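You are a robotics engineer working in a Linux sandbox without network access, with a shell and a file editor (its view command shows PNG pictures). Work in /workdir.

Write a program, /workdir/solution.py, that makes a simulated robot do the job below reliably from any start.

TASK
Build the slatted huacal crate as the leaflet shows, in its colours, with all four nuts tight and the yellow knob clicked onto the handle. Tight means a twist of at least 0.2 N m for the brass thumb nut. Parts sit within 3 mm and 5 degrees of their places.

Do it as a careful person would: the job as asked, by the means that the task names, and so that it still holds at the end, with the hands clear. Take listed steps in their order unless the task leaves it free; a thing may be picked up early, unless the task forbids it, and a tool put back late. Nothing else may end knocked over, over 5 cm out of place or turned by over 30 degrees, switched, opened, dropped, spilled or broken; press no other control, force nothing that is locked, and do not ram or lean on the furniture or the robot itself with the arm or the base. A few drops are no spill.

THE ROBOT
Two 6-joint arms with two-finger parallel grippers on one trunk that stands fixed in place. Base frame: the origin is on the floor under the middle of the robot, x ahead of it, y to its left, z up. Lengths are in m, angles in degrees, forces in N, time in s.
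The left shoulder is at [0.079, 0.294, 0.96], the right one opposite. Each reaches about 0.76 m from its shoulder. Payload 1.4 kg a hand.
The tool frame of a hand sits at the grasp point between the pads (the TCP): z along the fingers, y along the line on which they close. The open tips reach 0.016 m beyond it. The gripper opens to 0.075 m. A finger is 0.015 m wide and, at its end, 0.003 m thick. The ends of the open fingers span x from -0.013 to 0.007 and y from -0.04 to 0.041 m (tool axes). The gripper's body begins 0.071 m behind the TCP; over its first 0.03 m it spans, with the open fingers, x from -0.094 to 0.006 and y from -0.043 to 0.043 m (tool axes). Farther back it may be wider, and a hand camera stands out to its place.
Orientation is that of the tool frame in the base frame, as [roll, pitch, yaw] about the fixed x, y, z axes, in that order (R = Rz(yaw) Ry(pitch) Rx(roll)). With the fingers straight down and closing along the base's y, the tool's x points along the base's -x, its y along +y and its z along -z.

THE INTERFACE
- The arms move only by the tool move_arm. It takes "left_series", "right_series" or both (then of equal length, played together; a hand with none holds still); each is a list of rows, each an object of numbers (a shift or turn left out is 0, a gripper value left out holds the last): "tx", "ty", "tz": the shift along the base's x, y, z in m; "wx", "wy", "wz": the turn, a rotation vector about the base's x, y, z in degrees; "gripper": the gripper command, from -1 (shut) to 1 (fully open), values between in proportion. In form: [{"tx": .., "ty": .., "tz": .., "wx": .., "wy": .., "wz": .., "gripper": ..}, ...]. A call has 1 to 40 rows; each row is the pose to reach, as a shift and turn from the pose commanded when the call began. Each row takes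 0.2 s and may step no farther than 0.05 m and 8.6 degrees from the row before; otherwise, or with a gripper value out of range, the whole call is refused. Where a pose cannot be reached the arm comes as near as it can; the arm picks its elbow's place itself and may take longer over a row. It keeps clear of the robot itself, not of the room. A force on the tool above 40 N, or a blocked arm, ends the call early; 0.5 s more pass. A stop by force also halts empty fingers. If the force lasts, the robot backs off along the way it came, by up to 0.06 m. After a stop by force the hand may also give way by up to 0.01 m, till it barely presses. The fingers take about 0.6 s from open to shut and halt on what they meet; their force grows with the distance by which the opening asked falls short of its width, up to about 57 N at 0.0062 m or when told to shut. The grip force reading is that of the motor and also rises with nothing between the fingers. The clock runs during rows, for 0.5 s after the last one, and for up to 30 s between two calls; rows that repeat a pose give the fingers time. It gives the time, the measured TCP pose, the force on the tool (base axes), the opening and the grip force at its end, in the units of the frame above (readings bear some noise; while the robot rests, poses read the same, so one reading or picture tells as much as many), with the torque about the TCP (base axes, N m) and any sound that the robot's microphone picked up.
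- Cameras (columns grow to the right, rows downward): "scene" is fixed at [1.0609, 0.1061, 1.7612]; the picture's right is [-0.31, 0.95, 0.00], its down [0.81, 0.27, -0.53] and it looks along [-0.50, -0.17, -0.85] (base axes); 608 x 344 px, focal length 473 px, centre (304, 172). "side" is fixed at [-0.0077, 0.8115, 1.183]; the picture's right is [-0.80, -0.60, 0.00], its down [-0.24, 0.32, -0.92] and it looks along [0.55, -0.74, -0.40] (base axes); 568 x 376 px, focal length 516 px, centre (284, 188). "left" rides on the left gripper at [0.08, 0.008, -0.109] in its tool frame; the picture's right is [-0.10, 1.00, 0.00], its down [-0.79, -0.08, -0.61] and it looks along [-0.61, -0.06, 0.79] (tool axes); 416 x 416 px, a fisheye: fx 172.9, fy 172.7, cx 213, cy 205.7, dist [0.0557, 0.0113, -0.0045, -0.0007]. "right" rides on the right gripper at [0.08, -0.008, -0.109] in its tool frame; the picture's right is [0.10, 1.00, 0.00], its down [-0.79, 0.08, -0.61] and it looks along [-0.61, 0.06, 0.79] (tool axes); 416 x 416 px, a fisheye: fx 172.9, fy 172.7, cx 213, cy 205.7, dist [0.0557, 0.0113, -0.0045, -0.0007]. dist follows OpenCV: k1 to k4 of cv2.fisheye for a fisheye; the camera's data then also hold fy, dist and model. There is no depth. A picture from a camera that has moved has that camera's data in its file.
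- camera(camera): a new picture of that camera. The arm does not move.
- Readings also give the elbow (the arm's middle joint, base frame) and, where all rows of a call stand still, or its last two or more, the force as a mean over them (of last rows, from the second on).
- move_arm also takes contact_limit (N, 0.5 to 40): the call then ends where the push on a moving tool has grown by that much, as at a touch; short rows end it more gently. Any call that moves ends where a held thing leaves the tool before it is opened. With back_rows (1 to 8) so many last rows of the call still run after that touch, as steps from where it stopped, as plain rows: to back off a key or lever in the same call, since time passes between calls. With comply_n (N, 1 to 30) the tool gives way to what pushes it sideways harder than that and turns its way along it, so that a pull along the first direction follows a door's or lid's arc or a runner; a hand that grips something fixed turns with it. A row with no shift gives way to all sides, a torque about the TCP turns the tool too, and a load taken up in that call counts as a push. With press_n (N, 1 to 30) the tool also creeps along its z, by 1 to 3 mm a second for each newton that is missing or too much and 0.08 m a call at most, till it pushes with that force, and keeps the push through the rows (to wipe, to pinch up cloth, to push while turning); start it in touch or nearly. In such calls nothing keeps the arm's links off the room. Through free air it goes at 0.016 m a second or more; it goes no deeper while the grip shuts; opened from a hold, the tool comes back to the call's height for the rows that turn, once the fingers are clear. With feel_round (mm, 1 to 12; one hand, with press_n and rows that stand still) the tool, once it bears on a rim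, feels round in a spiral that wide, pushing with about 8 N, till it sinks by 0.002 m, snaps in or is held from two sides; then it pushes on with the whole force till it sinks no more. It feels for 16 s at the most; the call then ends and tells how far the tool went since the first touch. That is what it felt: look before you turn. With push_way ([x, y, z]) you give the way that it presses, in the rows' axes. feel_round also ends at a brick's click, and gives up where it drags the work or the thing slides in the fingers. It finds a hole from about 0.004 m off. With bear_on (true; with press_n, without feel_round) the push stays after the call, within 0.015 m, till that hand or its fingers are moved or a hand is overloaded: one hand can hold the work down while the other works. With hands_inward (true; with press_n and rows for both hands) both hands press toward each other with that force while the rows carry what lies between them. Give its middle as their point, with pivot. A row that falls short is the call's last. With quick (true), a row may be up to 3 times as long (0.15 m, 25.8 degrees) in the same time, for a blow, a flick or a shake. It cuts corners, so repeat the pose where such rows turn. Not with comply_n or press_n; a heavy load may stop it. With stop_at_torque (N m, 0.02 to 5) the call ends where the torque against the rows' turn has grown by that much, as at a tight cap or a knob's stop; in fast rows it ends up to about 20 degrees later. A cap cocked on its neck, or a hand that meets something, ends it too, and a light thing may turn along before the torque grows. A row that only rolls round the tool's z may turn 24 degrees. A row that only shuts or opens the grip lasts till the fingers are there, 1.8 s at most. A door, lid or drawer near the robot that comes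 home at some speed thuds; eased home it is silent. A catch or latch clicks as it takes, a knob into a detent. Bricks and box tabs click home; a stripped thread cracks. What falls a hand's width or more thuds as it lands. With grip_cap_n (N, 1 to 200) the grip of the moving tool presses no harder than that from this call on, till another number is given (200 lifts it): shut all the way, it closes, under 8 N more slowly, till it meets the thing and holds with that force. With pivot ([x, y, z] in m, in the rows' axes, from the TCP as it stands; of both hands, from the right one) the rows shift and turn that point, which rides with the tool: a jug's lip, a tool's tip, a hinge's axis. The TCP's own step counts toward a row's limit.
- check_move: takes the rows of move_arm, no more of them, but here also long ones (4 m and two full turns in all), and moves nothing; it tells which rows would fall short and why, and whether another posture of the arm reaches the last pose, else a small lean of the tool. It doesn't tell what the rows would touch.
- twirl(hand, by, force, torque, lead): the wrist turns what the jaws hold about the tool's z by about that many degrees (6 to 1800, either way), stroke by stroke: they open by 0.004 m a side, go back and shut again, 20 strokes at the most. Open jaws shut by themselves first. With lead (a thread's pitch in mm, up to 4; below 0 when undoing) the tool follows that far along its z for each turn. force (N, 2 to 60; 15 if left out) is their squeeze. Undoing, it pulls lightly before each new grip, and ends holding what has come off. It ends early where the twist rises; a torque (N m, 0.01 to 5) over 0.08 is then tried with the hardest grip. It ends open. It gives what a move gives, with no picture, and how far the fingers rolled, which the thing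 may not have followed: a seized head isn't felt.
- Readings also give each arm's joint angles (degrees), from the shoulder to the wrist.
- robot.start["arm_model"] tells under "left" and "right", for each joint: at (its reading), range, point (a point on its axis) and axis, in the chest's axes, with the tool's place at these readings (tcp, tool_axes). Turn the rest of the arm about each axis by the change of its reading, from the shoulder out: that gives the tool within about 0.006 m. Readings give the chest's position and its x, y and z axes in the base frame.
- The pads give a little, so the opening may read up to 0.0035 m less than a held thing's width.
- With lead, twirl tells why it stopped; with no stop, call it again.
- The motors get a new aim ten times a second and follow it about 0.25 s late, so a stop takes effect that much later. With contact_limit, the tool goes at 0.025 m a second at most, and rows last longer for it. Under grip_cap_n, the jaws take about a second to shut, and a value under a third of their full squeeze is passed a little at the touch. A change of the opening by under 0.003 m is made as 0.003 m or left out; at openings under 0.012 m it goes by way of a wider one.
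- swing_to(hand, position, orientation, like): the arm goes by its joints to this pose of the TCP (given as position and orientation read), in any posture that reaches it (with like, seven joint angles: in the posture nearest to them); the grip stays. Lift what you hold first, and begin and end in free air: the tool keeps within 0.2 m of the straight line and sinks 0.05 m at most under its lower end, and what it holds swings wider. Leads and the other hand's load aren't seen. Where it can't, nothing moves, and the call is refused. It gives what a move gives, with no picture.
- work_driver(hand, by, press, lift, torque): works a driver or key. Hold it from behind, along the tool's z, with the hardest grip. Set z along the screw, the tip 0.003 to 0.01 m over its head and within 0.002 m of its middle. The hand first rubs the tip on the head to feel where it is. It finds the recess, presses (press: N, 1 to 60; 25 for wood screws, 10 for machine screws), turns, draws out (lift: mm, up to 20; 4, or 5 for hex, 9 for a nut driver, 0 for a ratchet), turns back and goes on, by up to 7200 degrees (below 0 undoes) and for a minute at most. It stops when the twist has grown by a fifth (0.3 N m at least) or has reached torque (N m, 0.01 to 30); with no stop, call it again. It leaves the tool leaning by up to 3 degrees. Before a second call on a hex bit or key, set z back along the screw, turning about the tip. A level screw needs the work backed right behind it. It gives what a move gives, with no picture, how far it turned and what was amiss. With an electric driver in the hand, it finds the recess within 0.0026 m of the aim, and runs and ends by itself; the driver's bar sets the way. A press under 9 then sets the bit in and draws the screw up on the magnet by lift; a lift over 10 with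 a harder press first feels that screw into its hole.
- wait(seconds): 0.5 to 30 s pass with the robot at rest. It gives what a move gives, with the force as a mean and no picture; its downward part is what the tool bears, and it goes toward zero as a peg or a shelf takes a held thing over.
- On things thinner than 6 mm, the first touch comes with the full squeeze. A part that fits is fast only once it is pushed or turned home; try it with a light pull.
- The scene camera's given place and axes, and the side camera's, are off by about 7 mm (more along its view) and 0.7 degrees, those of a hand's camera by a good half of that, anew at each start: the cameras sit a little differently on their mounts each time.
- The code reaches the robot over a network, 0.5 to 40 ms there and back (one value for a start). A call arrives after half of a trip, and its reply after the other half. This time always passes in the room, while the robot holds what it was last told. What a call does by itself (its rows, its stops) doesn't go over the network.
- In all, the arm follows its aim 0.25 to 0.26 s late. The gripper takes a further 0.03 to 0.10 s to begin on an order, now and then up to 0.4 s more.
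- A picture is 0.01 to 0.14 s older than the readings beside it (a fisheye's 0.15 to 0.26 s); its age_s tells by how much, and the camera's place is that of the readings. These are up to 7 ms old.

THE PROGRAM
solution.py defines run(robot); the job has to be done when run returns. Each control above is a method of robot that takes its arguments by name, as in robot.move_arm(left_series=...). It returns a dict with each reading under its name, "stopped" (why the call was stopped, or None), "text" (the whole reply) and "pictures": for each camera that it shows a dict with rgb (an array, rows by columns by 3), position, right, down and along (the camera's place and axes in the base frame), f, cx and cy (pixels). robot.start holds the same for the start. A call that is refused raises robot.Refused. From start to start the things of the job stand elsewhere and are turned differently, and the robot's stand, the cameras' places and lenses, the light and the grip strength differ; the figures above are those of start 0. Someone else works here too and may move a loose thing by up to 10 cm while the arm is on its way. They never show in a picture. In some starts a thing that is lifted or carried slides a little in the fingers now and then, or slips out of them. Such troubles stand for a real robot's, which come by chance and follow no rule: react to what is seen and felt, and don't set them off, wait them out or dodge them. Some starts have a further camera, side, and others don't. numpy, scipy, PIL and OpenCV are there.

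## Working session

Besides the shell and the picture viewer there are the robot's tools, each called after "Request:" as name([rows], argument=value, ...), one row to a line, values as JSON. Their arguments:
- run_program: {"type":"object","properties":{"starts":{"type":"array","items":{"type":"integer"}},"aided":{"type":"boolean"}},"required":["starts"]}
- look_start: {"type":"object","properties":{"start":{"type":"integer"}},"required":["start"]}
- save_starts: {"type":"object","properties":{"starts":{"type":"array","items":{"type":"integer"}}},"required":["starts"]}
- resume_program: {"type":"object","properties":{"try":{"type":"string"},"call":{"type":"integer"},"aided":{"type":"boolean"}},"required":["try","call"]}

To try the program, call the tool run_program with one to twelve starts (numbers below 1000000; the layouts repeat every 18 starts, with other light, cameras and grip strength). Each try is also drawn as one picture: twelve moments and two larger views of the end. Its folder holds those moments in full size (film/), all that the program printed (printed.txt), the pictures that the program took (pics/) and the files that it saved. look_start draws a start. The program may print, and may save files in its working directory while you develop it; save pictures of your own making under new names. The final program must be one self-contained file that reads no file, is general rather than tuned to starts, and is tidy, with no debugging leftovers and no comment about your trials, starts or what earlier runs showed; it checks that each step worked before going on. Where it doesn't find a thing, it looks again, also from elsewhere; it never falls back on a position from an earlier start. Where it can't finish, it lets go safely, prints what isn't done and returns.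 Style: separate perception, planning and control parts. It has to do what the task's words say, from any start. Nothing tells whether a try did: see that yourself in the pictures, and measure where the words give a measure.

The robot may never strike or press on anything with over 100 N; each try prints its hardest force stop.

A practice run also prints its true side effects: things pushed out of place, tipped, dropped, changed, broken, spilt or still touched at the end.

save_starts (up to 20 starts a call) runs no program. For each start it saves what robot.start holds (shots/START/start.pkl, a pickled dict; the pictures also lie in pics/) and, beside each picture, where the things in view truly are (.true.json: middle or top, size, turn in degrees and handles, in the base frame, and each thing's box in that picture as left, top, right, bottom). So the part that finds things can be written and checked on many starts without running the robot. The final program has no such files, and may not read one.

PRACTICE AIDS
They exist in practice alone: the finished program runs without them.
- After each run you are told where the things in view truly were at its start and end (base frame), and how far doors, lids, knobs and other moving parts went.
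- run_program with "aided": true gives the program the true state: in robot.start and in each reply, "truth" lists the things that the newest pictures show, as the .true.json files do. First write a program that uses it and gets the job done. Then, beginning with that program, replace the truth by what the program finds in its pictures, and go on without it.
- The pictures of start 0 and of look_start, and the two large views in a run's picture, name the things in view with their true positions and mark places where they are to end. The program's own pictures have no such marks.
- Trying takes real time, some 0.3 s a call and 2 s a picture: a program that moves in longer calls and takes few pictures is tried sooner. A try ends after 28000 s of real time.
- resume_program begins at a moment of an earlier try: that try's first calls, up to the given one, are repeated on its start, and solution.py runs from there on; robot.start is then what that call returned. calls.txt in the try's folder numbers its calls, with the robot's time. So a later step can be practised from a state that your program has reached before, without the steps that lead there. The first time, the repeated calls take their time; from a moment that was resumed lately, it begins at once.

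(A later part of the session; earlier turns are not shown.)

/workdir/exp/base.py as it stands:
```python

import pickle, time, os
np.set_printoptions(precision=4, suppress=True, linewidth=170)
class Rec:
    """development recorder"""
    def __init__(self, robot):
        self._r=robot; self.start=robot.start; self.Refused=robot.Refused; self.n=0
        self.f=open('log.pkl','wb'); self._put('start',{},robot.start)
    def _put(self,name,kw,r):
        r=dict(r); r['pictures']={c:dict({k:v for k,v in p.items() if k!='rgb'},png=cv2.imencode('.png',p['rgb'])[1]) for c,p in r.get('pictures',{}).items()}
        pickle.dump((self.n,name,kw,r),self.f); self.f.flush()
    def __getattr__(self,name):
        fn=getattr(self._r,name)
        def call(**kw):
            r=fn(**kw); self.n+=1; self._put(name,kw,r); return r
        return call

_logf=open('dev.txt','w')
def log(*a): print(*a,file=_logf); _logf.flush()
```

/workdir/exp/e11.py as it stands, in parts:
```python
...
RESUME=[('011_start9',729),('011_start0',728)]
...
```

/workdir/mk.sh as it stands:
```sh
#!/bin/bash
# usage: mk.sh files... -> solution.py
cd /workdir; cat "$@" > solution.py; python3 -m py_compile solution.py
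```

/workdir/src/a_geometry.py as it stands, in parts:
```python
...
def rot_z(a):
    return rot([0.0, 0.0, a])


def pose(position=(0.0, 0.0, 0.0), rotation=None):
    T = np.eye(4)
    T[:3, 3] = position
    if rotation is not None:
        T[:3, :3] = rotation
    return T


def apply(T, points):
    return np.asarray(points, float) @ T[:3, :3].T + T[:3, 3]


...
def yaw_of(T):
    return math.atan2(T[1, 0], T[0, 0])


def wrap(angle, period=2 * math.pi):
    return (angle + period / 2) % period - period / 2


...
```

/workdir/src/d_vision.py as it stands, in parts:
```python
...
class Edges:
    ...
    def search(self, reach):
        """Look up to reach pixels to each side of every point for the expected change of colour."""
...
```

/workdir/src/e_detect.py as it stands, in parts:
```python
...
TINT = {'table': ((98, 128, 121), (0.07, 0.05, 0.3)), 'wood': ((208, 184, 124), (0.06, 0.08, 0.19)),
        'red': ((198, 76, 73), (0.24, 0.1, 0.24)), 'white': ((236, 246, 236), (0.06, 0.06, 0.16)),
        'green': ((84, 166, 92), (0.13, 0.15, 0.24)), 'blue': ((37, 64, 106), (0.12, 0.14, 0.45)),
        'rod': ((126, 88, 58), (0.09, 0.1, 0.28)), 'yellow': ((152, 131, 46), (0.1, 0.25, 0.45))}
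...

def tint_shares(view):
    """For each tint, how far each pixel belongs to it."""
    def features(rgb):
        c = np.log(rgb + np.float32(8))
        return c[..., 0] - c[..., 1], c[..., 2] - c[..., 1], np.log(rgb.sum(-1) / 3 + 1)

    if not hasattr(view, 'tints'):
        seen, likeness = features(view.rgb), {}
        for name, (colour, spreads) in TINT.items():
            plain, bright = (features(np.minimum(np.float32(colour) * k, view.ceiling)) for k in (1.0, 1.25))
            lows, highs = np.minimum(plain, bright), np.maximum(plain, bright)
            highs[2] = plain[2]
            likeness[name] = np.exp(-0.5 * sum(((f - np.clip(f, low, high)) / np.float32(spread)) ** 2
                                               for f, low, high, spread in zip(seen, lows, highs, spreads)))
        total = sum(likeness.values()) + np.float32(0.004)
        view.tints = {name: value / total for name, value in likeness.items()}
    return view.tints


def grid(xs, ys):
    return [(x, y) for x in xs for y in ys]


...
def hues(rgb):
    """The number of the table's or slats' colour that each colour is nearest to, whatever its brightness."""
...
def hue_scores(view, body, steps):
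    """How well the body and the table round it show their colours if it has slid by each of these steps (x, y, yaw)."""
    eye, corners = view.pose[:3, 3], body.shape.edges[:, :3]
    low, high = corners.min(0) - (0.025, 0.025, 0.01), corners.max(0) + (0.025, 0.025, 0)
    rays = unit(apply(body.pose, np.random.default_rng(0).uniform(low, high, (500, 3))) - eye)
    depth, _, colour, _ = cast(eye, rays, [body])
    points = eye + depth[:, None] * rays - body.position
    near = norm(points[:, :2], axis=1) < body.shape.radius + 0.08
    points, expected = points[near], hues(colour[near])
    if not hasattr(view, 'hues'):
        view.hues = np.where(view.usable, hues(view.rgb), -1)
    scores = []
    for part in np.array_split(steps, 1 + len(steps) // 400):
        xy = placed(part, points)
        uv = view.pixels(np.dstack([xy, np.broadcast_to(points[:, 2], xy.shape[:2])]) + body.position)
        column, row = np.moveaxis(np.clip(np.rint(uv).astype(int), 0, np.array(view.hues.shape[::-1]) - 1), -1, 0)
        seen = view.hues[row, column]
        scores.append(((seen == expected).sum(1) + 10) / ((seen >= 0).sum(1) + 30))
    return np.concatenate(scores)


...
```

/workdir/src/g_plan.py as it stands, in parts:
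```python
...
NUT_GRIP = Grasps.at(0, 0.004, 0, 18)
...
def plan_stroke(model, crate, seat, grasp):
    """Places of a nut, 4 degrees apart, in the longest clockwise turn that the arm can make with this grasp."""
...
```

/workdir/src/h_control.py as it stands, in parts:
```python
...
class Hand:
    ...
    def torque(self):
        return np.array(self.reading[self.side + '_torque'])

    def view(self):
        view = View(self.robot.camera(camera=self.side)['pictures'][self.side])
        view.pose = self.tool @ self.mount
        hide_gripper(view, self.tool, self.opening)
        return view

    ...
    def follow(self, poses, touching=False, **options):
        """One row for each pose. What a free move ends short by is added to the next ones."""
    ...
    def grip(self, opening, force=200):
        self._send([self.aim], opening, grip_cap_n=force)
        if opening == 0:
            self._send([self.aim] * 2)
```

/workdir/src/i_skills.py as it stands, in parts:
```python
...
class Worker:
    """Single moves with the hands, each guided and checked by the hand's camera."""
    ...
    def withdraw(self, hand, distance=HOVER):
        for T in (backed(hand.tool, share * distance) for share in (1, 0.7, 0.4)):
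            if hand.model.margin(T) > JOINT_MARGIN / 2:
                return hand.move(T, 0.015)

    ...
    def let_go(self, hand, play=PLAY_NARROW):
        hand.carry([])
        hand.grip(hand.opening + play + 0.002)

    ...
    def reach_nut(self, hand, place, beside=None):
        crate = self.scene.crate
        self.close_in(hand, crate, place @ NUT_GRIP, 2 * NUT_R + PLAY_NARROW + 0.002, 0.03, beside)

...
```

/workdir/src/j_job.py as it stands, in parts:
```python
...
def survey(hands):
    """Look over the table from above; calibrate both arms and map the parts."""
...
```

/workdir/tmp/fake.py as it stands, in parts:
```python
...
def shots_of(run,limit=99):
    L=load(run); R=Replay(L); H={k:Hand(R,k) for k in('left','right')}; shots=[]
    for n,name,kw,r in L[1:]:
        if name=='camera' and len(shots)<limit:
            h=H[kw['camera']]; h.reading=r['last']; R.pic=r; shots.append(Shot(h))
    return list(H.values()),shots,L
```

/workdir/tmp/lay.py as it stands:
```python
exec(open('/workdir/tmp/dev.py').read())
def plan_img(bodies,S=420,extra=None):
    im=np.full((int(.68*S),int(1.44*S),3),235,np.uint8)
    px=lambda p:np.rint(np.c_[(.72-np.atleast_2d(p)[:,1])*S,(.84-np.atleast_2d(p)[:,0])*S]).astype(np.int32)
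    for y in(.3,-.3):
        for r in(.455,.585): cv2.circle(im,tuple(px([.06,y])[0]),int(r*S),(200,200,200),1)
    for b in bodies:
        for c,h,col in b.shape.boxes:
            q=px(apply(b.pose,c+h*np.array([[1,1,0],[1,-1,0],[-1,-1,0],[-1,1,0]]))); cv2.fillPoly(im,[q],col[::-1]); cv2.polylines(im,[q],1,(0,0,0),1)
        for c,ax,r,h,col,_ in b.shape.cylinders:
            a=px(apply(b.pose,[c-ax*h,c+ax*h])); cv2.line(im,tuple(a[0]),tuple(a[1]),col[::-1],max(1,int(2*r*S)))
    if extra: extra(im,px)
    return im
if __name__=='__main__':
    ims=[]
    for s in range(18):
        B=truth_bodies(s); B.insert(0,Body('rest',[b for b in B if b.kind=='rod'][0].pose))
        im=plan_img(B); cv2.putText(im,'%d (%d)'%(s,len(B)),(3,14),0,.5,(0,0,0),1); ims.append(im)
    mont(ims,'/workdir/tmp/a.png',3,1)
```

```bash
cd /workdir && python3 tmp/mock.py 11 14 15 > tmp/m2.txt 2>&1; cat tmp/m1.txt tmp/m2.txt; cat tmp/fake.py; cat > tmp/mem.py <<'EOF'
exec(open('/workdir/tmp/dev.py').read()); exec(open('/workdir/tmp/fake.py').read())
import resource
rss=lambda:resource.getrusage(resource.RUSAGE_SELF).ru_maxrss//1024
print(rss()); H,shots,L=shots_of('008_start4'); del L; print(rss())
take_shots=lambda *a:shots
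sc=survey(H); print(rss(), time.process_time())
EOF
python3 tmp/mem.py
```

```text
4 cpu 21 robot 1286 r:rest(-70,18) >0.62,-0.38 l:nut(0,0) >0.34,0.28 r:nut(0,0) >0.38,-0.30 l:nut(0,0) >0.34,0.22 r:nut(0,0) >0.42,-0.26 PULLl16 PULLr9 PULLl4 ###DRAGl-red4 ####DRAGl-white7 ##DRAGr-short12 #####N53 RUNl N53 RUNl r:nut(0,18) NUTr52 RUNr r:nut(0,18) NUTr52 RUNr HOLDr TIGHl TIGHl HOLDl TIGHr TIGHr r:rod(-110,32) RODr HOLDl r:knob(0,0) >0.36,-0.14 l:knob(0,30) KNOBl CRATEl0.13 r:rest(-70,18) >0.37,-0.11
6 cpu 17 robot 1225 r:rest(-70,18) >0.42,-0.26 l:nut(0,0) >0.40,0.32 r:blue(0,18) >0.48,-0.28 r:blue(0,18) >0.28,-0.26 PULLl16 PULLl16 PULLl2 ##############N53 RUNr N53 RUNl N53 RUNl l:nut(0,25) NUTl33 RUNr HOLDl TIGHr TIGHr HOLDr TIGHl TIGHl r:rod(-110,32) RODr HOLDl r:knob(0,25) >0.30,0.22 l:knob(0,38) KNOBl CRATEl0.41 r:rest(-70,18) >0.35,0.16
Traceback (most recent call last):
  File "/workdir/tmp/mock.py", line 46, in <module>
    sc,H=scene_of(s); J=mock_job(sc,H); LOG.clear(); t=time.time(); ims.append(plan_img(sc.bodies)); shown=False
         ~~~~~~~~^^^
  File "/workdir/tmp/mock.py", line 31, in scene_of
    d=pickle.load(open('/workdir/tmp/scenes.pkl','rb'))[s]; H=[MH('left'),MH('right')]
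      ~~~~~~~~~~~~~~~~~~~~~~~~~~~~~~~~~~~~~~~~~~~~~~~~~^^^
KeyError: 8
11 cpu 18 robot 1228 r:rest(-70,18) >0.38,-0.34 r:blue(0,18) >0.44,-0.46 r:red(-19,45) >0.42,-0.52 l:white(-5,32) >0.56,0.64 PULLl12 PULLl16 PULLl12 ##############N53 RUNl N53 RUNl N53 RUNr l:nut(0,39) NUTl34 RUNr HOLDr TIGHl TIGHl HOLDl TIGHr TIGHr r:rod(-110,32) RODr HOLDl r:knob(0,0) >0.34,-0.16 l:knob(0,38) KNOBl CRATEr-0.09 r:rest(70,39) >0.38,0.16
14 cpu 16 robot 1212 r:rest(70,18) >0.38,-0.60 r:nut(0,0) >0.38,-0.28 l:white(5,18) >0.36,0.34 l:red(-5,39) >0.48,0.42 PULLr16 PULLr16 PULLr16 #########DRAGr-short10 #####N53 RUNl N53 RUNl r:nut(0,18) NUTr53 RUNr l:nut(0,39) NUTl32 RUNr HOLDl TIGHr TIGHr HOLDr TIGHl TIGHl r:rod(-110,32) RODr HOLDl r:knob(0,32) >0.36,0.22 l:knob(0,30) KNOBl CRATEl0.17 r:rest(-70,18) >0.40,-0.08
15 cpu 14 robot 1144 r:rest(-70,18) >0.60,-0.14 r:short(0,18) >0.40,-0.32 PULLl16 PULLl12 ##############N53 RUNl N53 RUNl N53 RUNr l:nut(0,25) NUTl34 RUNr HOLDr TIGHl TIGHl HOLDl TIGHr TIGHr r:rod(-110,32) RODr HOLDl l:knob(0,32) >0.40,0.30 l:knob(0,30) KNOBl CRATEr-0.18 r:rest(70,39) >0.38,0.07
class Replay:
    """feeds recorded replies to Hand objects"""
    def __init__(s,L): s.L=L; s.start=L[0][3]; s.pic=None
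    def camera(s,camera): return s.pic
def shots_of(run,limit=99):
    L=load(run); R=Replay(L); H={k:Hand(R,k) for k in('left','right')}; shots=[]
    for n,name,kw,r in L[1:]:
        if name=='camera' and len(shots)<limit:
            h=H[kw['camera']]; h.reading=r['last']; R.pic=r; shots.append(Shot(h))
    return list(H.values()),shots,L
96
153
239 9.363519
```

```bash
cd /workdir && python3 - <<'EOF'
p='src/e_detect.py'; s=open(p).read()
a=s.index("def tint_shares"); b=s.index("def grid(")
s=s[:a]+'''@functools.lru_cache(1)
def tint_shares(view):
    """For each tint, how far each pixel belongs to it."""
    def features(rgb):
        c = np.log(rgb + np.float32(8))
        return c[..., 0] - c[..., 1], c[..., 2] - c[..., 1], np.log(rgb.sum(-1) / 3 + 1)

    seen, likeness = features(view.rgb), {}
    for name, (colour, spreads) in TINT.items():
        plain, bright = (features(np.minimum(np.float32(colour) * k, view.ceiling)) for k in (1.0, 1.25))
        lows, highs = np.minimum(plain, bright), np.maximum(plain, bright)
        highs[2] = plain[2]
        likeness[name] = np.exp(-0.5 * sum(((f - np.clip(f, low, high)) / np.float32(spread)) ** 2
                                           for f, low, high, spread in zip(seen, lows, highs, spreads)))
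    total = sum(likeness.values()) + np.float32(0.004)
    return {name: value / total for name, value in likeness.items()}


'''+s[b:]
s=s.replace('''    if not hasattr(view, 'hues'):
        view.hues = np.where(view.usable, hues(view.rgb), -1)
    scores = []
''','''    picture, scores = np.where(view.usable, hues(view.rgb), -1), []
''').replace("np.array(view.hues.shape[::-1])","np.array(picture.shape[::-1])").replace("seen = view.hues[row, column]","seen = picture[row, column]")
open(p,'w').write(s)
EOF
python3 tmp/mem.py; cat > exp/e12.py <<'EOF'
STEPS=90; MAXBAD=8; RESUME=[]
_tighten=Worker.tighten
def tighten(self, hand, seat, helper):
    ok=_tighten(self, hand, seat, helper)
    if os.getcwd().split('_start')[-1] in ('2','5','13') and not getattr(self,'probed',0):
        self.probed=1; crate=self.scene.crate
        places=plan_stroke(hand.model, crate, seat, NUT_GRIP); place=places[len(places)//2]
        self.reach_nut(hand, place, helper)
        for sign,count in ((-1,8),(1,14)):
            hand.grip(0); T=hand.tool; centre=apply(crate.pose,seat[:3,3]); y0=yaw_of(T); out=[]
            for k in range(count):
                G=pose(centre,rot_z(sign*math.radians(2*k)))@pose(-centre)@T
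                hand.follow([G,G,G],touching=True); out.append('%.1f:%.2f'%(math.degrees(wrap(yaw_of(hand.tool)-y0)),hand.torque[2]))
                if hand.torque[2]>.42: break
            log('  PROBE',sign,' '.join(out)); self.let_go(hand)
        self.withdraw(hand,.03); ok=_tighten(self, hand, seat, helper)
    return ok
Worker.tighten=tighten
EOF
./mk.sh src/[a-j]_*.py exp/base.py exp/run.py exp/e12.py; (while true; do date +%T; free -m | sed -n 2p; ps aux --sort=-rss | grep -c "python"; sleep 120; done > tmp/mon.txt 2>&1 &)
```

```text
96
151
174 10.073495152
```

Request:
run_program(starts=[2,3,5,7,10,12,13,16,17], aided=true)

```text
start 2: the program ran to its end; ended at 2977 s after 1950 calls; force stops 0; side effects: hu end1 is still touched; hu handle is still touched; picture: runs/023_start2/film.png
truly, at the start (base frame, m): huacal floor middle [0.482, -0.116, 0.803], turned -91.0 degrees; short slat middle [0.32, -0.347, 0.747], turned 114.0 degrees; short slat middle [0.651, -0.305, 0.747], turned 12.0 degrees; red slat middle [0.495, 0.195, 0.747], turned 9.0 degrees; red slat middle [0.577, 0.044, 0.747], turned 175.0 degrees; short slat middle [0.563, -0.402, 0.747], turned 155.0 degrees; short slat middle [0.484, -0.619, 0.747], turned 96.0 degrees; white slat middle [0.546, 0.126, 0.747], turned -7.0 degrees; white slat middle [0.529, 0.252, 0.747], turned 2.0 degrees; short slat middle [0.635, -0.617, 0.747], turned -176.0 degrees; short slat middle [0.65, -0.493, 0.747], turned -170.0 degrees; green slat middle [0.571, 0.331, 0.747], turned -19.0 degrees; green slat middle [0.293, 0.158, 0.747], turned 92.0 degrees; blue handle end middle [0.339, -0.476, 0.773], turned 170.0 degrees; blue handle end middle [0.432, -0.331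, 0.773], turned -84.0 degrees; wooden handle rod middle [0.362, -0.116, 0.758], turned 175.0 degrees
truly, at the end (base frame, m): huacal floor middle [0.358, 0.452, 0.84], turned 17.0 degrees; short slat middle [0.435, 0.47, 0.775], turned -71.0 degrees; short slat middle [0.268, 0.423, 0.856], turned 109.0 degrees; red slat middle [0.332, 0.505, 0.806], turned 17.0 degrees; red slat middle [0.372, 0.389, 0.823], turned -163.0 degrees; short slat middle [0.261, 0.416, 0.829], turned -71.0 degrees; short slat middle [0.442, 0.474, 0.802], turned -71.0 degrees; white slat middle [0.379, 0.394, 0.85], turned 17.0 degrees; white slat middle [0.339, 0.511, 0.833], turned 17.0 degrees; short slat middle [0.448, 0.481, 0.828], turned -71.0 degrees; short slat middle [0.274, 0.429, 0.882], turned -71.0 degrees; green slat middle [0.345, 0.517, 0.86], turned 17.0 degrees; green slat middle [0.385, 0.4, 0.876], turned -163.0 degrees; blue handle end middle [0.461, 0.492, 0.879], turned -71.0 degrees; blue handle end middle [0.288, 0.44, 0.933], turned 109.0 degrees; wooden handle rod middle [0.346, -0.482, 0.983], turned 130.0 degrees
setback 588 a slat would not go on the posts
setback 1302 the nut part is not where it was
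setback 1651 the right arm was stopped: stopped in row 7 (right hand): the arm was 
setback 1656 there is no free way
setback 1661 the floor part is not where it was
setback 1767 the rod sticks in the eyes
setback 1823 the rod sticks in the eyes
setback 1885 the rod sticks in the eyes
setback 1945 the rod sticks in the eyes
left: ['the handle rod'] cpu 169

start 3: the program ran to its end; ended at 2786 s after 1807 calls; force stops 0; side effects: none; picture: runs/023_start3/film.png
truly, at the start (base frame, m): huacal floor middle [0.47, 0.098, 0.803], turned -93.0 degrees; short slat middle [0.606, 0.126, 0.747], turned -80.0 degrees; short slat middle [0.563, -0.045, 0.747], turned 177.0 degrees; red slat middle [0.536, 0.447, 0.747], turned -15.0 degrees; red slat middle [0.619, 0.3, 0.747], turned 7.0 degrees; short slat middle [0.501, -0.11, 0.747], turned 166.0 degrees; short slat middle [0.524, -0.175, 0.747], turned -7.0 degrees; white slat middle [0.246, 0.254, 0.747], turned 82.0 degrees; white slat middle [0.565, 0.625, 0.747], turned -13.0 degrees; short slat middle [0.479, -0.226, 0.747], turned 0.0 degrees; short slat middle [0.503, -0.387, 0.747], turned -123.0 degrees; green slat middle [0.478, 0.537, 0.747], turned 1.0 degrees; green slat middle [0.472, 0.373, 0.747], turned 0.0 degrees; blue handle end middle [0.351, -0.366, 0.773], turned 31.0 degrees; blue handle end middle [0.311, -0.095, 0.773], turned -94.0 degrees; wooden handle rod middle [0.325, 0.178, 0.758], turned 174.0 degrees
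truly, at the end (base frame, m): huacal floor middle [0.366, 0.01, 0.803], turned -96.0 degrees; short slat middle [0.377, 0.103, 0.819], turned -6.0 degrees; short slat middle [0.356, -0.084, 0.819], turned 174.0 degrees; red slat middle [0.305, 0.016, 0.777], turned -96.0 degrees; red slat middle [0.428, 0.003, 0.777], turned -96.0 degrees; short slat middle [0.376, 0.104, 0.763], turned 174.0 degrees; short slat middle [0.356, -0.085, 0.763], turned -6.0 degrees; white slat middle [0.304, 0.016, 0.805], turned 84.0 degrees; white slat middle [0.428, 0.003, 0.805], turned -96.0 degrees; short slat middle [0.376, 0.105, 0.791], turned -6.0 degrees; short slat middle [0.357, -0.084, 0.791], turned 174.0 degrees; green slat middle [0.428, 0.002, 0.833], turned -96.0 degrees; green slat middle [0.304, 0.016, 0.833], turned -96.0 degrees; blue handle end middle [0.356, -0.084, 0.873], turned 174.0 degrees; blue handle end middle [0.376, 0.104, 0.873], turned 174.0 degrees; wooden handle rod middle [0.348, -0.252, 0.749], turned 126.0 degrees
setback 673 a slat would not go on the posts
setback 750 a slat would not go on the posts
setback 810 a slat would not go on the posts
setback 1578 the rod sticks in the eyes
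setback 1599 the floor part is not where it was
setback 1761 the rod would not go in
setback 1768 the floor part is not where it was
setback 1787 the floor part is not where it was
setback 1795 the floor part is not where it was
left: ['the handle rod'] cpu 126

start 5: the program ran to its end; ended at 2674 s after 1794 calls; force stops 1, the hardest at 42 N; side effects: hu handle is still touched; picture: runs/023_start5/film.png
truly, at the start (base frame, m): huacal floor middle [0.507, -0.003, 0.803], turned -88.0 degrees; short slat middle [0.544, -0.148, 0.747], turned 3.0 degrees; short slat middle [0.524, -0.22, 0.747], turned 2.0 degrees; red slat middle [0.507, 0.352, 0.747], turned 8.0 degrees; red slat middle [0.502, 0.158, 0.747], turned 177.0 degrees; short slat middle [0.584, -0.315, 0.747], turned -19.0 degrees; short slat middle [0.587, -0.385, 0.747], turned 176.0 degrees; white slat middle [0.515, 0.221, 0.747], turned 5.0 degrees; white slat middle [0.298, 0.423, 0.747], turned 95.0 degrees; short slat middle [0.383, -0.469, 0.747], turned -67.0 degrees; short slat middle [0.551, -0.45, 0.747], turned 7.0 degrees; green slat middle [0.5, 0.443, 0.747], turned -5.0 degrees; green slat middle [0.51, 0.272, 0.747], turned 1.0 degrees; blue handle end middle [0.353, -0.309, 0.773], turned 160.0 degrees; blue handle end middle [0.295, -0.152, 0.773], turned -91.0 degrees; wooden handle rod middle [0.393, -0.006, 0.758], turned -180.0 degrees
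truly, at the end (base frame, m): huacal floor middle [0.335, -0.473, 0.836], turned 156.0 degrees; short slat middle [0.25, -0.435, 0.856], turned -114.0 degrees; short slat middle [0.404, -0.504, 0.765], turned -114.0 degrees; red slat middle [0.301, -0.525, 0.811], turned 155.0 degrees; red slat middle [0.352, -0.413, 0.811], turned -25.0 degrees; short slat middle [0.259, -0.439, 0.883], turned -114.0 degrees; short slat middle [0.422, -0.512, 0.818], turned 66.0 degrees; white slat middle [0.36, -0.417, 0.838], turned 156.0 degrees; white slat middle [0.309, -0.53, 0.838], turned 156.0 degrees; short slat middle [0.241, -0.43, 0.83], turned -115.0 degrees; short slat middle [0.413, -0.508, 0.791], turned -115.0 degrees; green slat middle [0.318, -0.533, 0.864], turned 156.0 degrees; green slat middle [0.369, -0.42, 0.864], turned 155.0 degrees; blue handle end middle [0.276, -0.446, 0.933], turned 66.0 degrees; blue handle end middle [0.437, -0.52, 0.869], turned 66.0 degrees; wooden handle rod middle [0.352, -0.481, 0.921], turned 13.0 degrees
setback 528 the floor part is not where it was
setback 1534 the rod's head is not where it should be
setback 1549 the rod's head is not where it should be
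setback 1586 the rod's head is not where it should be
setback 1600 the rod's head is not where it should be
setback 1640 the knob did not click
setback 1699 the knob did not click
setback 1743 the knob did not click
setback 1781 the knob did not click
left: ['the knob'] cpu 125

start 7: the program ran to its end; ended at 3238 s after 2108 calls; force stops 5, the hardest at 41 N; side effects: hu end0 is still touched; hu handle is still touched; picture: runs/023_start7/film.png
truly, at the start (base frame, m): huacal floor middle [0.572, -0.05, 0.803], turned -148.0 degrees; short slat middle [0.631, -0.232, 0.747], turned 4.0 degrees; short slat middle [0.453, -0.219, 0.747], turned 171.0 degrees; red slat middle [0.573, 0.232, 0.747], turned -1.0 degrees; red slat middle [0.608, 0.115, 0.747], turned 4.0 degrees; short slat middle [0.532, -0.318, 0.747], turned -15.0 degrees; short slat middle [0.486, -0.577, 0.747], turned 7.0 degrees; white slat middle [0.398, 0.166, 0.747], turned -3.0 degrees; white slat middle [0.641, 0.326, 0.747], turned -6.0 degrees; short slat middle [0.584, -0.39, 0.747], turned -176.0 degrees; short slat middle [0.592, -0.47, 0.747], turned -18.0 degrees; green slat middle [0.368, 0.375, 0.747], turned 97.0 degrees; green slat middle [0.531, 0.48, 0.747], turned -27.0 degrees; blue handle end middle [0.335, -0.514, 0.773], turned 127.0 degrees; blue handle end middle [0.324, -0.338, 0.773], turned -98.0 degrees; wooden handle rod middle [0.359, -0.051, 0.758], turned -180.0 degrees
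truly, at the end (base frame, m): huacal floor middle [0.334, 0.447, 0.838], turned 20.0 degrees; short slat middle [0.257, 0.419, 0.887], turned 110.0 degrees; short slat middle [0.403, 0.471, 0.765], turned -70.0 degrees; red slat middle [0.346, 0.386, 0.813], turned 19.0 degrees; red slat middle [0.305, 0.502, 0.813], turned 20.0 degrees; short slat middle [0.236, 0.412, 0.836], turned 109.0 degrees; short slat middle [0.412, 0.476, 0.792], turned 110.0 degrees; white slat middle [0.356, 0.389, 0.839], turned 20.0 degrees; white slat middle [0.314, 0.506, 0.839], turned 20.0 degrees; short slat middle [0.247, 0.415, 0.861], turned -71.0 degrees; short slat middle [0.423, 0.478, 0.817], turned 110.0 degrees; green slat middle [0.324, 0.509, 0.865], turned 20.0 degrees; green slat middle [0.366, 0.392, 0.865], turned 19.0 degrees; blue handle end middle [0.275, 0.425, 0.937], turned -70.0 degrees; blue handle end middle [0.441, 0.484, 0.868], turned 110.0 degrees; wooden handle rod middle [0.399, -0.007, 0.992], turned -106.0 degrees
setback 291 the red part is not where it was
setback 661 a slat would not go on the posts
setback 1670 the rod would not go in
setback 1688 the left arm was stopped: stopped in row 2 (left hand): the force on t
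setback 1727 the floor part is not where it was
setback 1816 the right arm was stopped: stopped in row 11 (right hand): the force o
setback 1905 the right arm was stopped: stopped in row 7 (right hand): the force on
setback 2005 the right arm was stopped: stopped in row 11 (right hand): the force o
setback 2103 the right arm was stopped: stopped in row 6 (right hand): the force on
left: ['the handle rod'] cpu 191

start 10: the program ran to its end; ended at 1633 s after 1040 calls; force stops 0; side effects: none; picture: runs/023_start10/film.png
truly, at the start (base frame, m): huacal floor middle [0.485, 0.043, 0.803], turned -172.0 degrees; short slat middle [0.537, -0.123, 0.747], turned -4.0 degrees; short slat middle [0.544, -0.169, 0.747], turned 2.0 degrees; red slat middle [0.268, 0.395, 0.747], turned -96.0 degrees; red slat middle [0.487, 0.208, 0.747], turned -7.0 degrees; short slat middle [0.522, -0.22, 0.747], turned 4.0 degrees; short slat middle [0.548, -0.297, 0.747], turned 173.0 degrees; white slat middle [0.426, 0.266, 0.747], turned -3.0 degrees; white slat middle [0.473, 0.409, 0.747], turned -8.0 degrees; short slat middle [0.301, -0.437, 0.747], turned 16.0 degrees; short slat middle [0.663, -0.381, 0.747], turned -3.0 degrees; green slat middle [0.477, 0.579, 0.747], turned 127.0 degrees; green slat middle [0.426, 0.328, 0.747], turned -7.0 degrees; blue handle end middle [0.342, -0.188, 0.773], turned 131.0 degrees; blue handle end middle [0.305, -0.319, 0.773], turned 148.0 degrees; wooden handle rod middle [0.311, 0.098, 0.758], turned -177.0 degrees
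truly, at the end (base frame, m): huacal floor middle [0.359, 0.026, 0.803], turned -93.0 degrees; short slat middle [0.354, -0.068, 0.819], turned -3.0 degrees; short slat middle [0.364, 0.121, 0.791], turned -3.0 degrees; red slat middle [0.42, 0.022, 0.777], turned 87.0 degrees; red slat middle [0.297, 0.029, 0.777], turned -94.0 degrees; short slat middle [0.354, -0.069, 0.763], turned -3.0 degrees; short slat middle [0.365, 0.121, 0.763], turned 177.0 degrees; white slat middle [0.421, 0.022, 0.805], turned -93.0 degrees; white slat middle [0.296, 0.029, 0.805], turned -93.0 degrees; short slat middle [0.353, -0.068, 0.791], turned -3.0 degrees; short slat middle [0.364, 0.121, 0.819], turned -3.0 degrees; green slat middle [0.421, 0.022, 0.833], turned 87.0 degrees; green slat middle [0.297, 0.029, 0.833], turned -93.0 degrees; blue handle end middle [0.354, -0.069, 0.873], turned 177.0 degrees; blue handle end middle [0.363, 0.12, 0.873], turned 176.0 degrees; wooden handle rod middle [0.463, -0.348, 0.758], turned 59.0 degrees
setback 1034 no nut part is within reach
setback 1035 no nut part is within reach
setback 1036 no nut part is within reach
setback 1037 no nut part is within reach
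setback 1037 no nut part is within reach
setback 1037 no nut part is within reach
setback 1037 no nut part is within reach
setback 1037 no nut part is within reach
setback 1037 no nut part is within reach
left: ['setting the nuts on'] cpu 65

start 12: the program ran to its end; ended at 2805 s after 1881 calls; force stops 0; side effects: none; picture: runs/023_start12/film.png
truly, at the start (base frame, m): huacal floor middle [0.56, 0.05, 0.803], turned -90.0 degrees; short slat middle [0.677, 0.12, 0.747], turned 92.0 degrees; short slat middle [0.61, -0.132, 0.747], turned -20.0 degrees; red slat middle [0.599, 0.38, 0.747], turned 2.0 degrees; red slat middle [0.45, 0.214, 0.747], turned 6.0 degrees; short slat middle [0.374, -0.293, 0.747], turned 63.0 degrees; short slat middle [0.346, -0.026, 0.747], turned 104.0 degrees; white slat middle [0.548, 0.27, 0.747], turned 4.0 degrees; white slat middle [0.588, 0.432, 0.747], turned 3.0 degrees; short slat middle [0.691, -0.312, 0.747], turned -19.0 degrees; short slat middle [0.552, -0.389, 0.747], turned -12.0 degrees; green slat middle [0.465, 0.581, 0.747], turned 17.0 degrees; green slat middle [0.522, 0.327, 0.747], turned 6.0 degrees; blue handle end middle [0.468, -0.499, 0.773], turned -47.0 degrees; blue handle end middle [0.466, -0.238, 0.773], turned 86.0 degrees; wooden handle rod middle [0.422, 0.0, 0.758], turned 176.0 degrees
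truly, at the end (base frame, m): huacal floor middle [0.38, 0.071, 0.803], turned -80.0 degrees; short slat middle [0.398, -0.022, 0.819], turned 11.0 degrees; short slat middle [0.364, 0.165, 0.791], turned 10.0 degrees; red slat middle [0.441, 0.083, 0.777], turned -80.0 degrees; red slat middle [0.32, 0.06, 0.777], turned -80.0 degrees; short slat middle [0.398, -0.021, 0.763], turned 10.0 degrees; short slat middle [0.363, 0.165, 0.763], turned -170.0 degrees; white slat middle [0.319, 0.059, 0.805], turned -80.0 degrees; white slat middle [0.441, 0.082, 0.805], turned -80.0 degrees; short slat middle [0.363, 0.165, 0.819], turned 10.0 degrees; short slat middle [0.397, -0.021, 0.791], turned 10.0 degrees; green slat middle [0.441, 0.082, 0.833], turned -80.0 degrees; green slat middle [0.319, 0.059, 0.833], turned -80.0 degrees; blue handle end middle [0.396, -0.022, 0.873], turned 11.0 degrees; blue handle end middle [0.363, 0.165, 0.873], turned -169.0 degrees; wooden handle rod middle [0.398, -0.156, 0.749], turned -15.0 degrees
setback 510 the floor part is not where it was
setback 704 a slat would not go on the posts
setback 1228 a pose is out of reach
setback 1500 the right arm was stopped: stopped in row 17 (right hand): the held th
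setback 1683 the rod would not go in
setback 1691 the floor part is not where it was
setback 1707 the floor part is not where it was
setback 1853 the right arm was stopped: stopped in row 4 (right hand): the held thi
setback 1878 the rod part is not where it was
left: ['the handle rod'] cpu 131

start 13: the program ran to its end; ended at 1959 s after 1357 calls; force stops 0; side effects: none; picture: runs/023_start13/film.png
truly, at the start (base frame, m): huacal floor middle [0.52, -0.04, 0.803], turned -90.0 degrees; short slat middle [0.544, -0.184, 0.747], turned 3.0 degrees; short slat middle [0.489, -0.348, 0.747], turned -16.0 degrees; red slat middle [0.515, 0.274, 0.747], turned 0.0 degrees; red slat middle [0.568, 0.112, 0.747], turned 1.0 degrees; short slat middle [0.538, -0.429, 0.747], turned -179.0 degrees; short slat middle [0.519, -0.275, 0.747], turned 171.0 degrees; white slat middle [0.52, 0.167, 0.747], turned -3.0 degrees; white slat middle [0.582, 0.337, 0.747], turned 166.0 degrees; short slat middle [0.586, -0.553, 0.747], turned 164.0 degrees; short slat middle [0.523, -0.473, 0.747], turned 1.0 degrees; green slat middle [0.549, 0.477, 0.747], turned 144.0 degrees; green slat middle [0.418, 0.218, 0.747], turned -179.0 degrees; blue handle end middle [0.325, -0.402, 0.773], turned 76.0 degrees; blue handle end middle [0.311, -0.164, 0.773], turned 74.0 degrees; wooden handle rod middle [0.394, -0.133, 0.758], turned -172.0 degrees
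truly, at the end (base frame, m): huacal floor middle [0.38, 0.029, 0.803], turned -91.0 degrees; short slat middle [0.381, 0.124, 0.763], turned -1.0 degrees; short slat middle [0.38, -0.066, 0.791], turned 0.0 degrees; red slat middle [0.319, 0.029, 0.777], turned -91.0 degrees; red slat middle [0.442, 0.028, 0.777], turned -90.0 degrees; short slat middle [0.381, 0.124, 0.791], turned 179.0 degrees; short slat middle [0.38, -0.066, 0.763], turned 180.0 degrees; white slat middle [0.318, 0.029, 0.805], turned -90.0 degrees; white slat middle [0.442, 0.028, 0.805], turned 89.0 degrees; short slat middle [0.38, 0.124, 0.819], turned 180.0 degrees; short slat middle [0.38, -0.066, 0.819], turned 0.0 degrees; green slat middle [0.442, 0.027, 0.833], turned 90.0 degrees; green slat middle [0.318, 0.028, 0.833], turned 90.0 degrees; blue handle end middle [0.379, -0.066, 0.873], turned 180.0 degrees; blue handle end middle [0.381, 0.123, 0.873], turned 180.0 degrees; wooden handle rod middle [0.376, -0.527, 0.758], turned 89.0 degrees
setback 225 the red part is not where it was
setback 1046 there is no nut part to be had
setback 1090 there is no nut part to be had
setback 1134 there is no nut part to be had
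setback 1178 there is no nut part to be had
setback 1222 there is no nut part to be had
setback 1266 there is no nut part to be had
setback 1310 there is no nut part to be had
setback 1354 there is no nut part to be had
left: ['setting the nuts on'] cpu 85

start 16: the program ran to its end; ended at 1550 s after 1148 calls; force stops 0; side effects: none; picture: runs/023_start16/film.png
truly, at the start (base frame, m): huacal floor middle [0.536, 0.087, 0.803], turned 36.0 degrees; short slat middle [0.295, -0.118, 0.747], turned 69.0 degrees; short slat middle [0.557, -0.164, 0.747], turned 7.0 degrees; red slat middle [0.513, 0.423, 0.747], turned 2.0 degrees; red slat middle [0.576, 0.268, 0.747], turned 173.0 degrees; short slat middle [0.639, -0.424, 0.747], turned 44.0 degrees; short slat middle [0.569, -0.223, 0.747], turned -5.0 degrees; white slat middle [0.515, 0.318, 0.747], turned 0.0 degrees; white slat middle [0.515, 0.477, 0.747], turned 0.0 degrees; short slat middle [0.571, -0.271, 0.747], turned 0.0 degrees; short slat middle [0.58, -0.318, 0.747], turned 5.0 degrees; green slat middle [0.529, 0.613, 0.747], turned -161.0 degrees; green slat middle [0.492, 0.36, 0.747], turned -2.0 degrees; blue handle end middle [0.402, -0.12, 0.773], turned -121.0 degrees; blue handle end middle [0.421, -0.346, 0.773], turned 96.0 degrees; wooden handle rod middle [0.341, 0.207, 0.758], turned -177.0 degrees
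truly, at the end (base frame, m): huacal floor middle [0.366, 0.044, 0.803], turned 90.0 degrees; short slat middle [0.366, 0.138, 0.763], turned 180.0 degrees; short slat middle [0.366, -0.05, 0.791], turned 0.0 degrees; red slat middle [0.304, 0.044, 0.777], turned -90.0 degrees; red slat middle [0.428, 0.043, 0.777], turned 90.0 degrees; short slat middle [0.639, -0.424, 0.747], turned 44.0 degrees; short slat middle [0.366, 0.14, 0.791], turned 0.0 degrees; white slat middle [0.515, 0.061, 0.747], turned -90.0 degrees; white slat middle [0.304, 0.044, 0.805], turned -90.0 degrees; short slat middle [0.365, -0.051, 0.763], turned 0.0 degrees; short slat middle [0.58, -0.318, 0.747], turned 5.0 degrees; green slat middle [0.529, 0.613, 0.747], turned -161.0 degrees; green slat middle [0.492, 0.36, 0.747], turned -2.0 degrees; blue handle end middle [0.376, -0.181, 0.773], turned -165.0 degrees; blue handle end middle [0.421, -0.346, 0.773], turned 96.0 degrees; wooden handle rod middle [0.337, -0.34, 0.758], turned 30.0 degrees
setback 192 the short part is not where it was
setback 546 a slat would not go on the posts
setback 570 the left arm was stopped: stopped in row 4 (left hand): the held thing
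setback 674 a slat would not go on the posts
setback 761 a slat would not go on the posts
setback 851 a slat would not go on the posts
setback 956 a slat would not go on the posts
setback 1047 a slat would not go on the posts
setback 1136 a slat would not go on the posts
left: ['layer 4 of the slats'] cpu 65

start 17: the program ran to its end; ended at 1167 s after 839 calls; force stops 0; side effects: hu slat31 is still touched; picture: runs/023_start17/film.png
truly, at the start (base frame, m): huacal floor middle [0.536, -0.055, 0.803], turned -42.0 degrees; short slat middle [0.533, -0.211, 0.747], turned 3.0 degrees; short slat middle [0.561, -0.282, 0.747], turned -5.0 degrees; red slat middle [0.458, 0.266, 0.747], turned 0.0 degrees; red slat middle [0.553, 0.112, 0.747], turned 1.0 degrees; short slat middle [0.552, -0.436, 0.747], turned 171.0 degrees; short slat middle [0.634, -0.377, 0.747], turned 2.0 degrees; white slat middle [0.502, 0.163, 0.747], turned -3.0 degrees; white slat middle [0.454, 0.311, 0.747], turned 0.0 degrees; short slat middle [0.537, -0.553, 0.747], turned -116.0 degrees; short slat middle [0.311, -0.444, 0.747], turned -74.0 degrees; green slat middle [0.441, 0.496, 0.747], turned 141.0 degrees; green slat middle [0.505, 0.217, 0.747], turned 2.0 degrees; blue handle end middle [0.336, -0.261, 0.773], turned 66.0 degrees; blue handle end middle [0.436, -0.329, 0.773], turned -83.0 degrees; wooden handle rod middle [0.363, 0.031, 0.758], turned -179.0 degrees
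truly, at the end (base frame, m): huacal floor middle [0.367, 0.035, 0.803], turned -88.0 degrees; short slat middle [0.363, 0.129, 0.763], turned 2.0 degrees; short slat middle [0.37, -0.06, 0.791], turned 3.0 degrees; red slat middle [0.429, 0.036, 0.777], turned -88.0 degrees; red slat middle [0.306, 0.031, 0.777], turned -88.0 degrees; short slat middle [0.363, 0.13, 0.791], turned -178.0 degrees; short slat middle [0.634, -0.377, 0.747], turned 2.0 degrees; white slat middle [0.305, 0.031, 0.805], turned -88.0 degrees; white slat middle [0.267, 0.44, 0.955], turned 24.0 degrees; short slat middle [0.537, -0.553, 0.747], turned -116.0 degrees; short slat middle [0.372, -0.061, 0.763], turned 3.0 degrees; green slat middle [0.441, 0.496, 0.747], turned 141.0 degrees; green slat middle [0.505, 0.217, 0.747], turned 2.0 degrees; blue handle end middle [0.336, -0.261, 0.773], turned 66.0 degrees; blue handle end middle [0.436, -0.329, 0.773], turned -83.0 degrees; wooden handle rod middle [0.392, -0.463, 0.758], turned 14.0 degrees
setback 53 the nut part is not where it was
setback 543 a slat would not go on the posts
setback 643 a slat would not go on the posts
setback 740 a slat would not go on the posts
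setback 832 a slat would not go on the posts
setback 833 there is no room to put a part down
setback 834 there is no room to put a part down
setback 835 there is no room to put a part down
setback 836 there is no room to put a part down
left: ['layer 4 of the slats'] cpu 50
```

```bash
cd /workdir; pkill -f "sleep 120"; pkill -f mon.txt; tail -4 tmp/mon.txt; sort -k3 -n tmp/mon.txt | grep Mem | tail -1
cat > tmp/lg.py <<'EOF'
import sys,re
run,a,b=sys.argv[1],int(sys.argv[2]),int(sys.argv[3]); pat=sys.argv[4] if len(sys.argv)>4 else '.'
n=0
for l in open(f'/workdir/runs/{run}/dev.txt'):
    m=re.search(r'(?:look|call|SETBACK) (\d+)',l)
    if m: n=int(m.group(1))
    if a<=n<=b and re.search(pat,l): print(re.sub(r'\s+',' ',l).replace('[ ','[')[:170])
EOF
for s in 2 3 5 7 10 12 13 16 17; do echo -n "$s: "; awk '/^thread/{printf " %s%s:",substr($2,1,1),substr($3,1,1)} /^    down/{printf "%s", ($2==0?"0":"w")} /SETBACK/{printf "!"}' runs/023_start$s/dev.txt; echo; done; python3 tmp/lg.py 023_start17 478 543
```

```text
2
Terminated                 sleep 120
18:28:22
Mem:            3984         300        3757          13         100        3684
Mem:            3984        1404        2185          13         635        2579
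2:  rs:0w rs:0w lr:0w lr:0wwwww rs:0w rs:0wwww lw:0w lw:00w0ww! lw:0w rs:0w rs:0w lg:0w lg:0w rb:00w0ww rb:00ww!!!!!!!!
3:  rs:0w rs:0w lr:0ww lr:0w rs:0w rs:0w lw:00w0www lw:0ww ls:0w rs:0w lg:00w0w lg:00w0wwwww! lg:00wwwww! lg:00wwwww! lg:0w rb:0w rb:0ww!!!!!!
5:  rs:0w rs:0w lr:0w lr:0w rs:0w rs:0w lw:0w lw:00wwww rs:0w rs:0w lg:! lg:0w lg:0w rb:0w rb:00w!!!!!!!!
7:  rs:0w rs:0w lr:0w! lr:00w rs:00ww rs:0w lw:0w lw:0w rs:0w rs:0www lg:00w0ww! lg:00w0wwwww lg:00ww rb:0w rb:0w!!!!!!!
10:  rs:00w rs:00w lr:0w lr:0w rs:0w rs:0w lw:0w lw:0w rs:0w rs:0w lg:0w lg:0ww rb:00w0ww rb:0w!!!!!!!!!
12:  ls:0w rs:0w lr:0ww lr:00ww rs:0w rs:0w lw:0w lw:0w rs:0w ls:! rs:0w lg:0w lg:0w rb:00w0ww! rb:00ww rb:0ww!!!!!!!
13:  rs:0w rs:0w! lr:0w lr:0w rs:0w rs:0w lw:0w lw:0w rs:0w rs:0w lg:0w lg:0ww rb:00ww rb:0ww!!!!!!!!
16: ! ls:0w rs:0w lr:00w lr:0w rs:0w rs:0w lw:0w lw:00w0ww! lw:! lw:00w0ww! lw:00w0ww! lw:00w0ww! lw:00w0ww! lw:00w0ww! lw:00w0ww!
17: ! rs:0w rs:0ww lr:0ww lr:0ww rs:0w rs:0www lw:0w lw:00w0ww! lw:00w0ww! lw:00w0ww! lw:00w0ww!!!!!
 look 479 [0. 0.1 -0.2] 0.13 *flo255/436 
 load 80/82 80/82 [-0. 0. 0.] [0. 0. 0.] 
 down 0.0 [-0.1 -1.2] [1. 1. 6.] 
 look 482 [-0.1 -0.5 0.4] 0.07 *flo245/434 
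 load 79/82 79/82 [-0.1 -0. 0.1] [0. 0. -0.1] 
 over [-0.8 -1. 0.9 -0.8 -0.6 0.2] 
 look 485 [-0. -0.1 -0.1] 0.02 *flo243/430 
 load 79/82 79/82 [-0. -0. 0.1] [0. -0. 0.] 
 over [-0.3 0.7 1.5 -0.3 0.4 0.3] 
 down 0.0 [0.3 -1.4] [-0. -0. 7.] 
 look 488 [-0. 0.3 -0.2] 0.08 *flo246/413 
 load 80/82 80/82 [-0. 0. 0.1] [-0. 0. 0.] 
 over [1.8 -1.7 -0.9 1.8 -1.3 -1.8] 
 look 491 [0. -0.2 -0. ] 0.09 *flo237/429 
 load 79/82 79/82 [0. -0. 0.] [-0. 0. -0.] 
 over [-1. 0.6 1. -1. -0.1 1.1] 
 look 494 [-0. 0. 0.] 0.03 *flo241/419 
 load 80/82 80/82 [-0. 0. 0.] [-0. -0. 0.] 
 over [0.5 -0.3 -0.2 0.5 -0.6 0.2] 
 look 497 [-0.1 -0. -0. ] 0.14 *flo240/419 
 load 80/82 80/82 [-0. -0. 0.1] [0. -0. 0.] 
 over [-0.4 -0.4 -0.1 -0.4 0.2 0.1] 
 down 5.0 [1.4 -0.7] [1. -0. 6.] 
 look 501 [-0.1 0.2 0.2] 0.12 *flo247/429 
 load 76/82 76/82 [-0.1 0. 0. ] [-0. -0. 0.] 
 over [4.6 1.7 1.7 4.6 3.1 0.1] 
 look 504 [0.2 -0.1 -0.2] 0.03 *flo256/442 
 load 77/82 77/82 [0. -0. 0.] [-0. -0. -0.] 
 over [-1. 1.1 1.3 -1. 0.6 0.7] 
 look 507 [0.1 -0.3 0. ] 0.14 *flo236/423 
 load 78/82 78/82 [0. -0. 0.] [-0. 0. -0.] 
 over [-1.3 -0.6 -1.2 -1.3 -0.5 -1. ] 
 look 509 [0. -0.1 0.1] 0.08 *flo245/420 
 load 76/82 76/82 [-0. -0. 0.] [0. 0. -0.] 
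 over [0.5 -0.1 0.5 0.5 0.2 0.5] 
 down 0.0 [1.3 -1.2] [0. 0. 6.] 
 look 512 [-0.1 -0. 0. ] 0.09 *flo236/413 
 load 79/82 79/82 [0. 0. 0.] [0. -0. 0.] 
 over [1.6 -2. -1.6 1.6 -1.4 -3.3] 
 look 515 [0.1 0. -0. ] 0.18 *flo245/419 
 load 76/82 76/82 [0. -0. -0.1] [-0. -0. -0.] 
 over [-0.1 1.6 0.4 -0.1 1.2 0.6] 
 look 518 [-0. 0.1 0. ] 0.1 *flo243/416 
 load 78/82 78/82 [0. 0. 0.] [-0. 0. 0.] 
 over [-0. -0.4 -2.1 -0. -0.7 -1.5] 
 down 5.0 [0.4 -0.6] [1. -0. 5.] 
 look 522 [-0. -0.1 0. ] 0.17 *flo246/421 
 load 75/82 75/82 [-0.1 -0. 0.1] [0. 0. -0.] 
 over [2.9 0.5 1.5 2.9 1. 0.9] 
 look 525 [0. 0.1 -0.2] 0.19 *flo239/419 
 load 76/82 76/82 [-0. -0. 0.1] [-0. -0. 0.] 
 over [-0.8 1.2 2. -0.8 0.6 2.1] 
 look 527 [-0.1 0. 0.1] 0.01 *flo243/415 
 load 76/82 76/82 [-0. 0. 0.1] [0. 0. -0.] 
 over [0.4 -0.9 -0.1 0.4 -0.1 -0.5] 
 look 530 [-0.1 0.2 -0.1] 0.16 *flo240/419 
 load 75/82 75/82 [-0. 0. 0.1] [0. -0. 0.] 
 over [0.3 -0. 1.1 0.3 -0. 0.5] 
 down 6.0 [2. -0.7] [1. -0. 7.] 
 look 534 [0. 0.1 0.3] 0.31 *flo257/441 
 load 78/82 78/82 [0.2 0. -0.1] [-0. 0. 0.] 
 over [6.8 0.1 0.7 6.8 0.1 -0.3] 
 look 537 [0.1 -0.1 -0.2] 0.12 *flo257/446 
 load 80/82 80/82 [0.1 -0. -0.1] [-0. 0. 0.] 
 over [-1.8 1.9 0.6 -1.8 1.2 0.3] 
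 look 540 [-0. 0.1 -0.2] 0.16 *flo245/429 
 load 79/82 79/82 [-0. 0. -0.] [-0. 0. 0.] 
 over [-0.7 0.2 1. -0.7 0.6 1. ] 
 look 543 [-0. -0.4 0.1] 0.1 *flo234/424 
 load 80/82 80/82 [-0. 0. 0.] [0. 0. -0.] 
 over [-0.2 0. -1.8 -0.2 -0.6 -2.2] 
SETBACK 543 a slat would not go on the posts 
```

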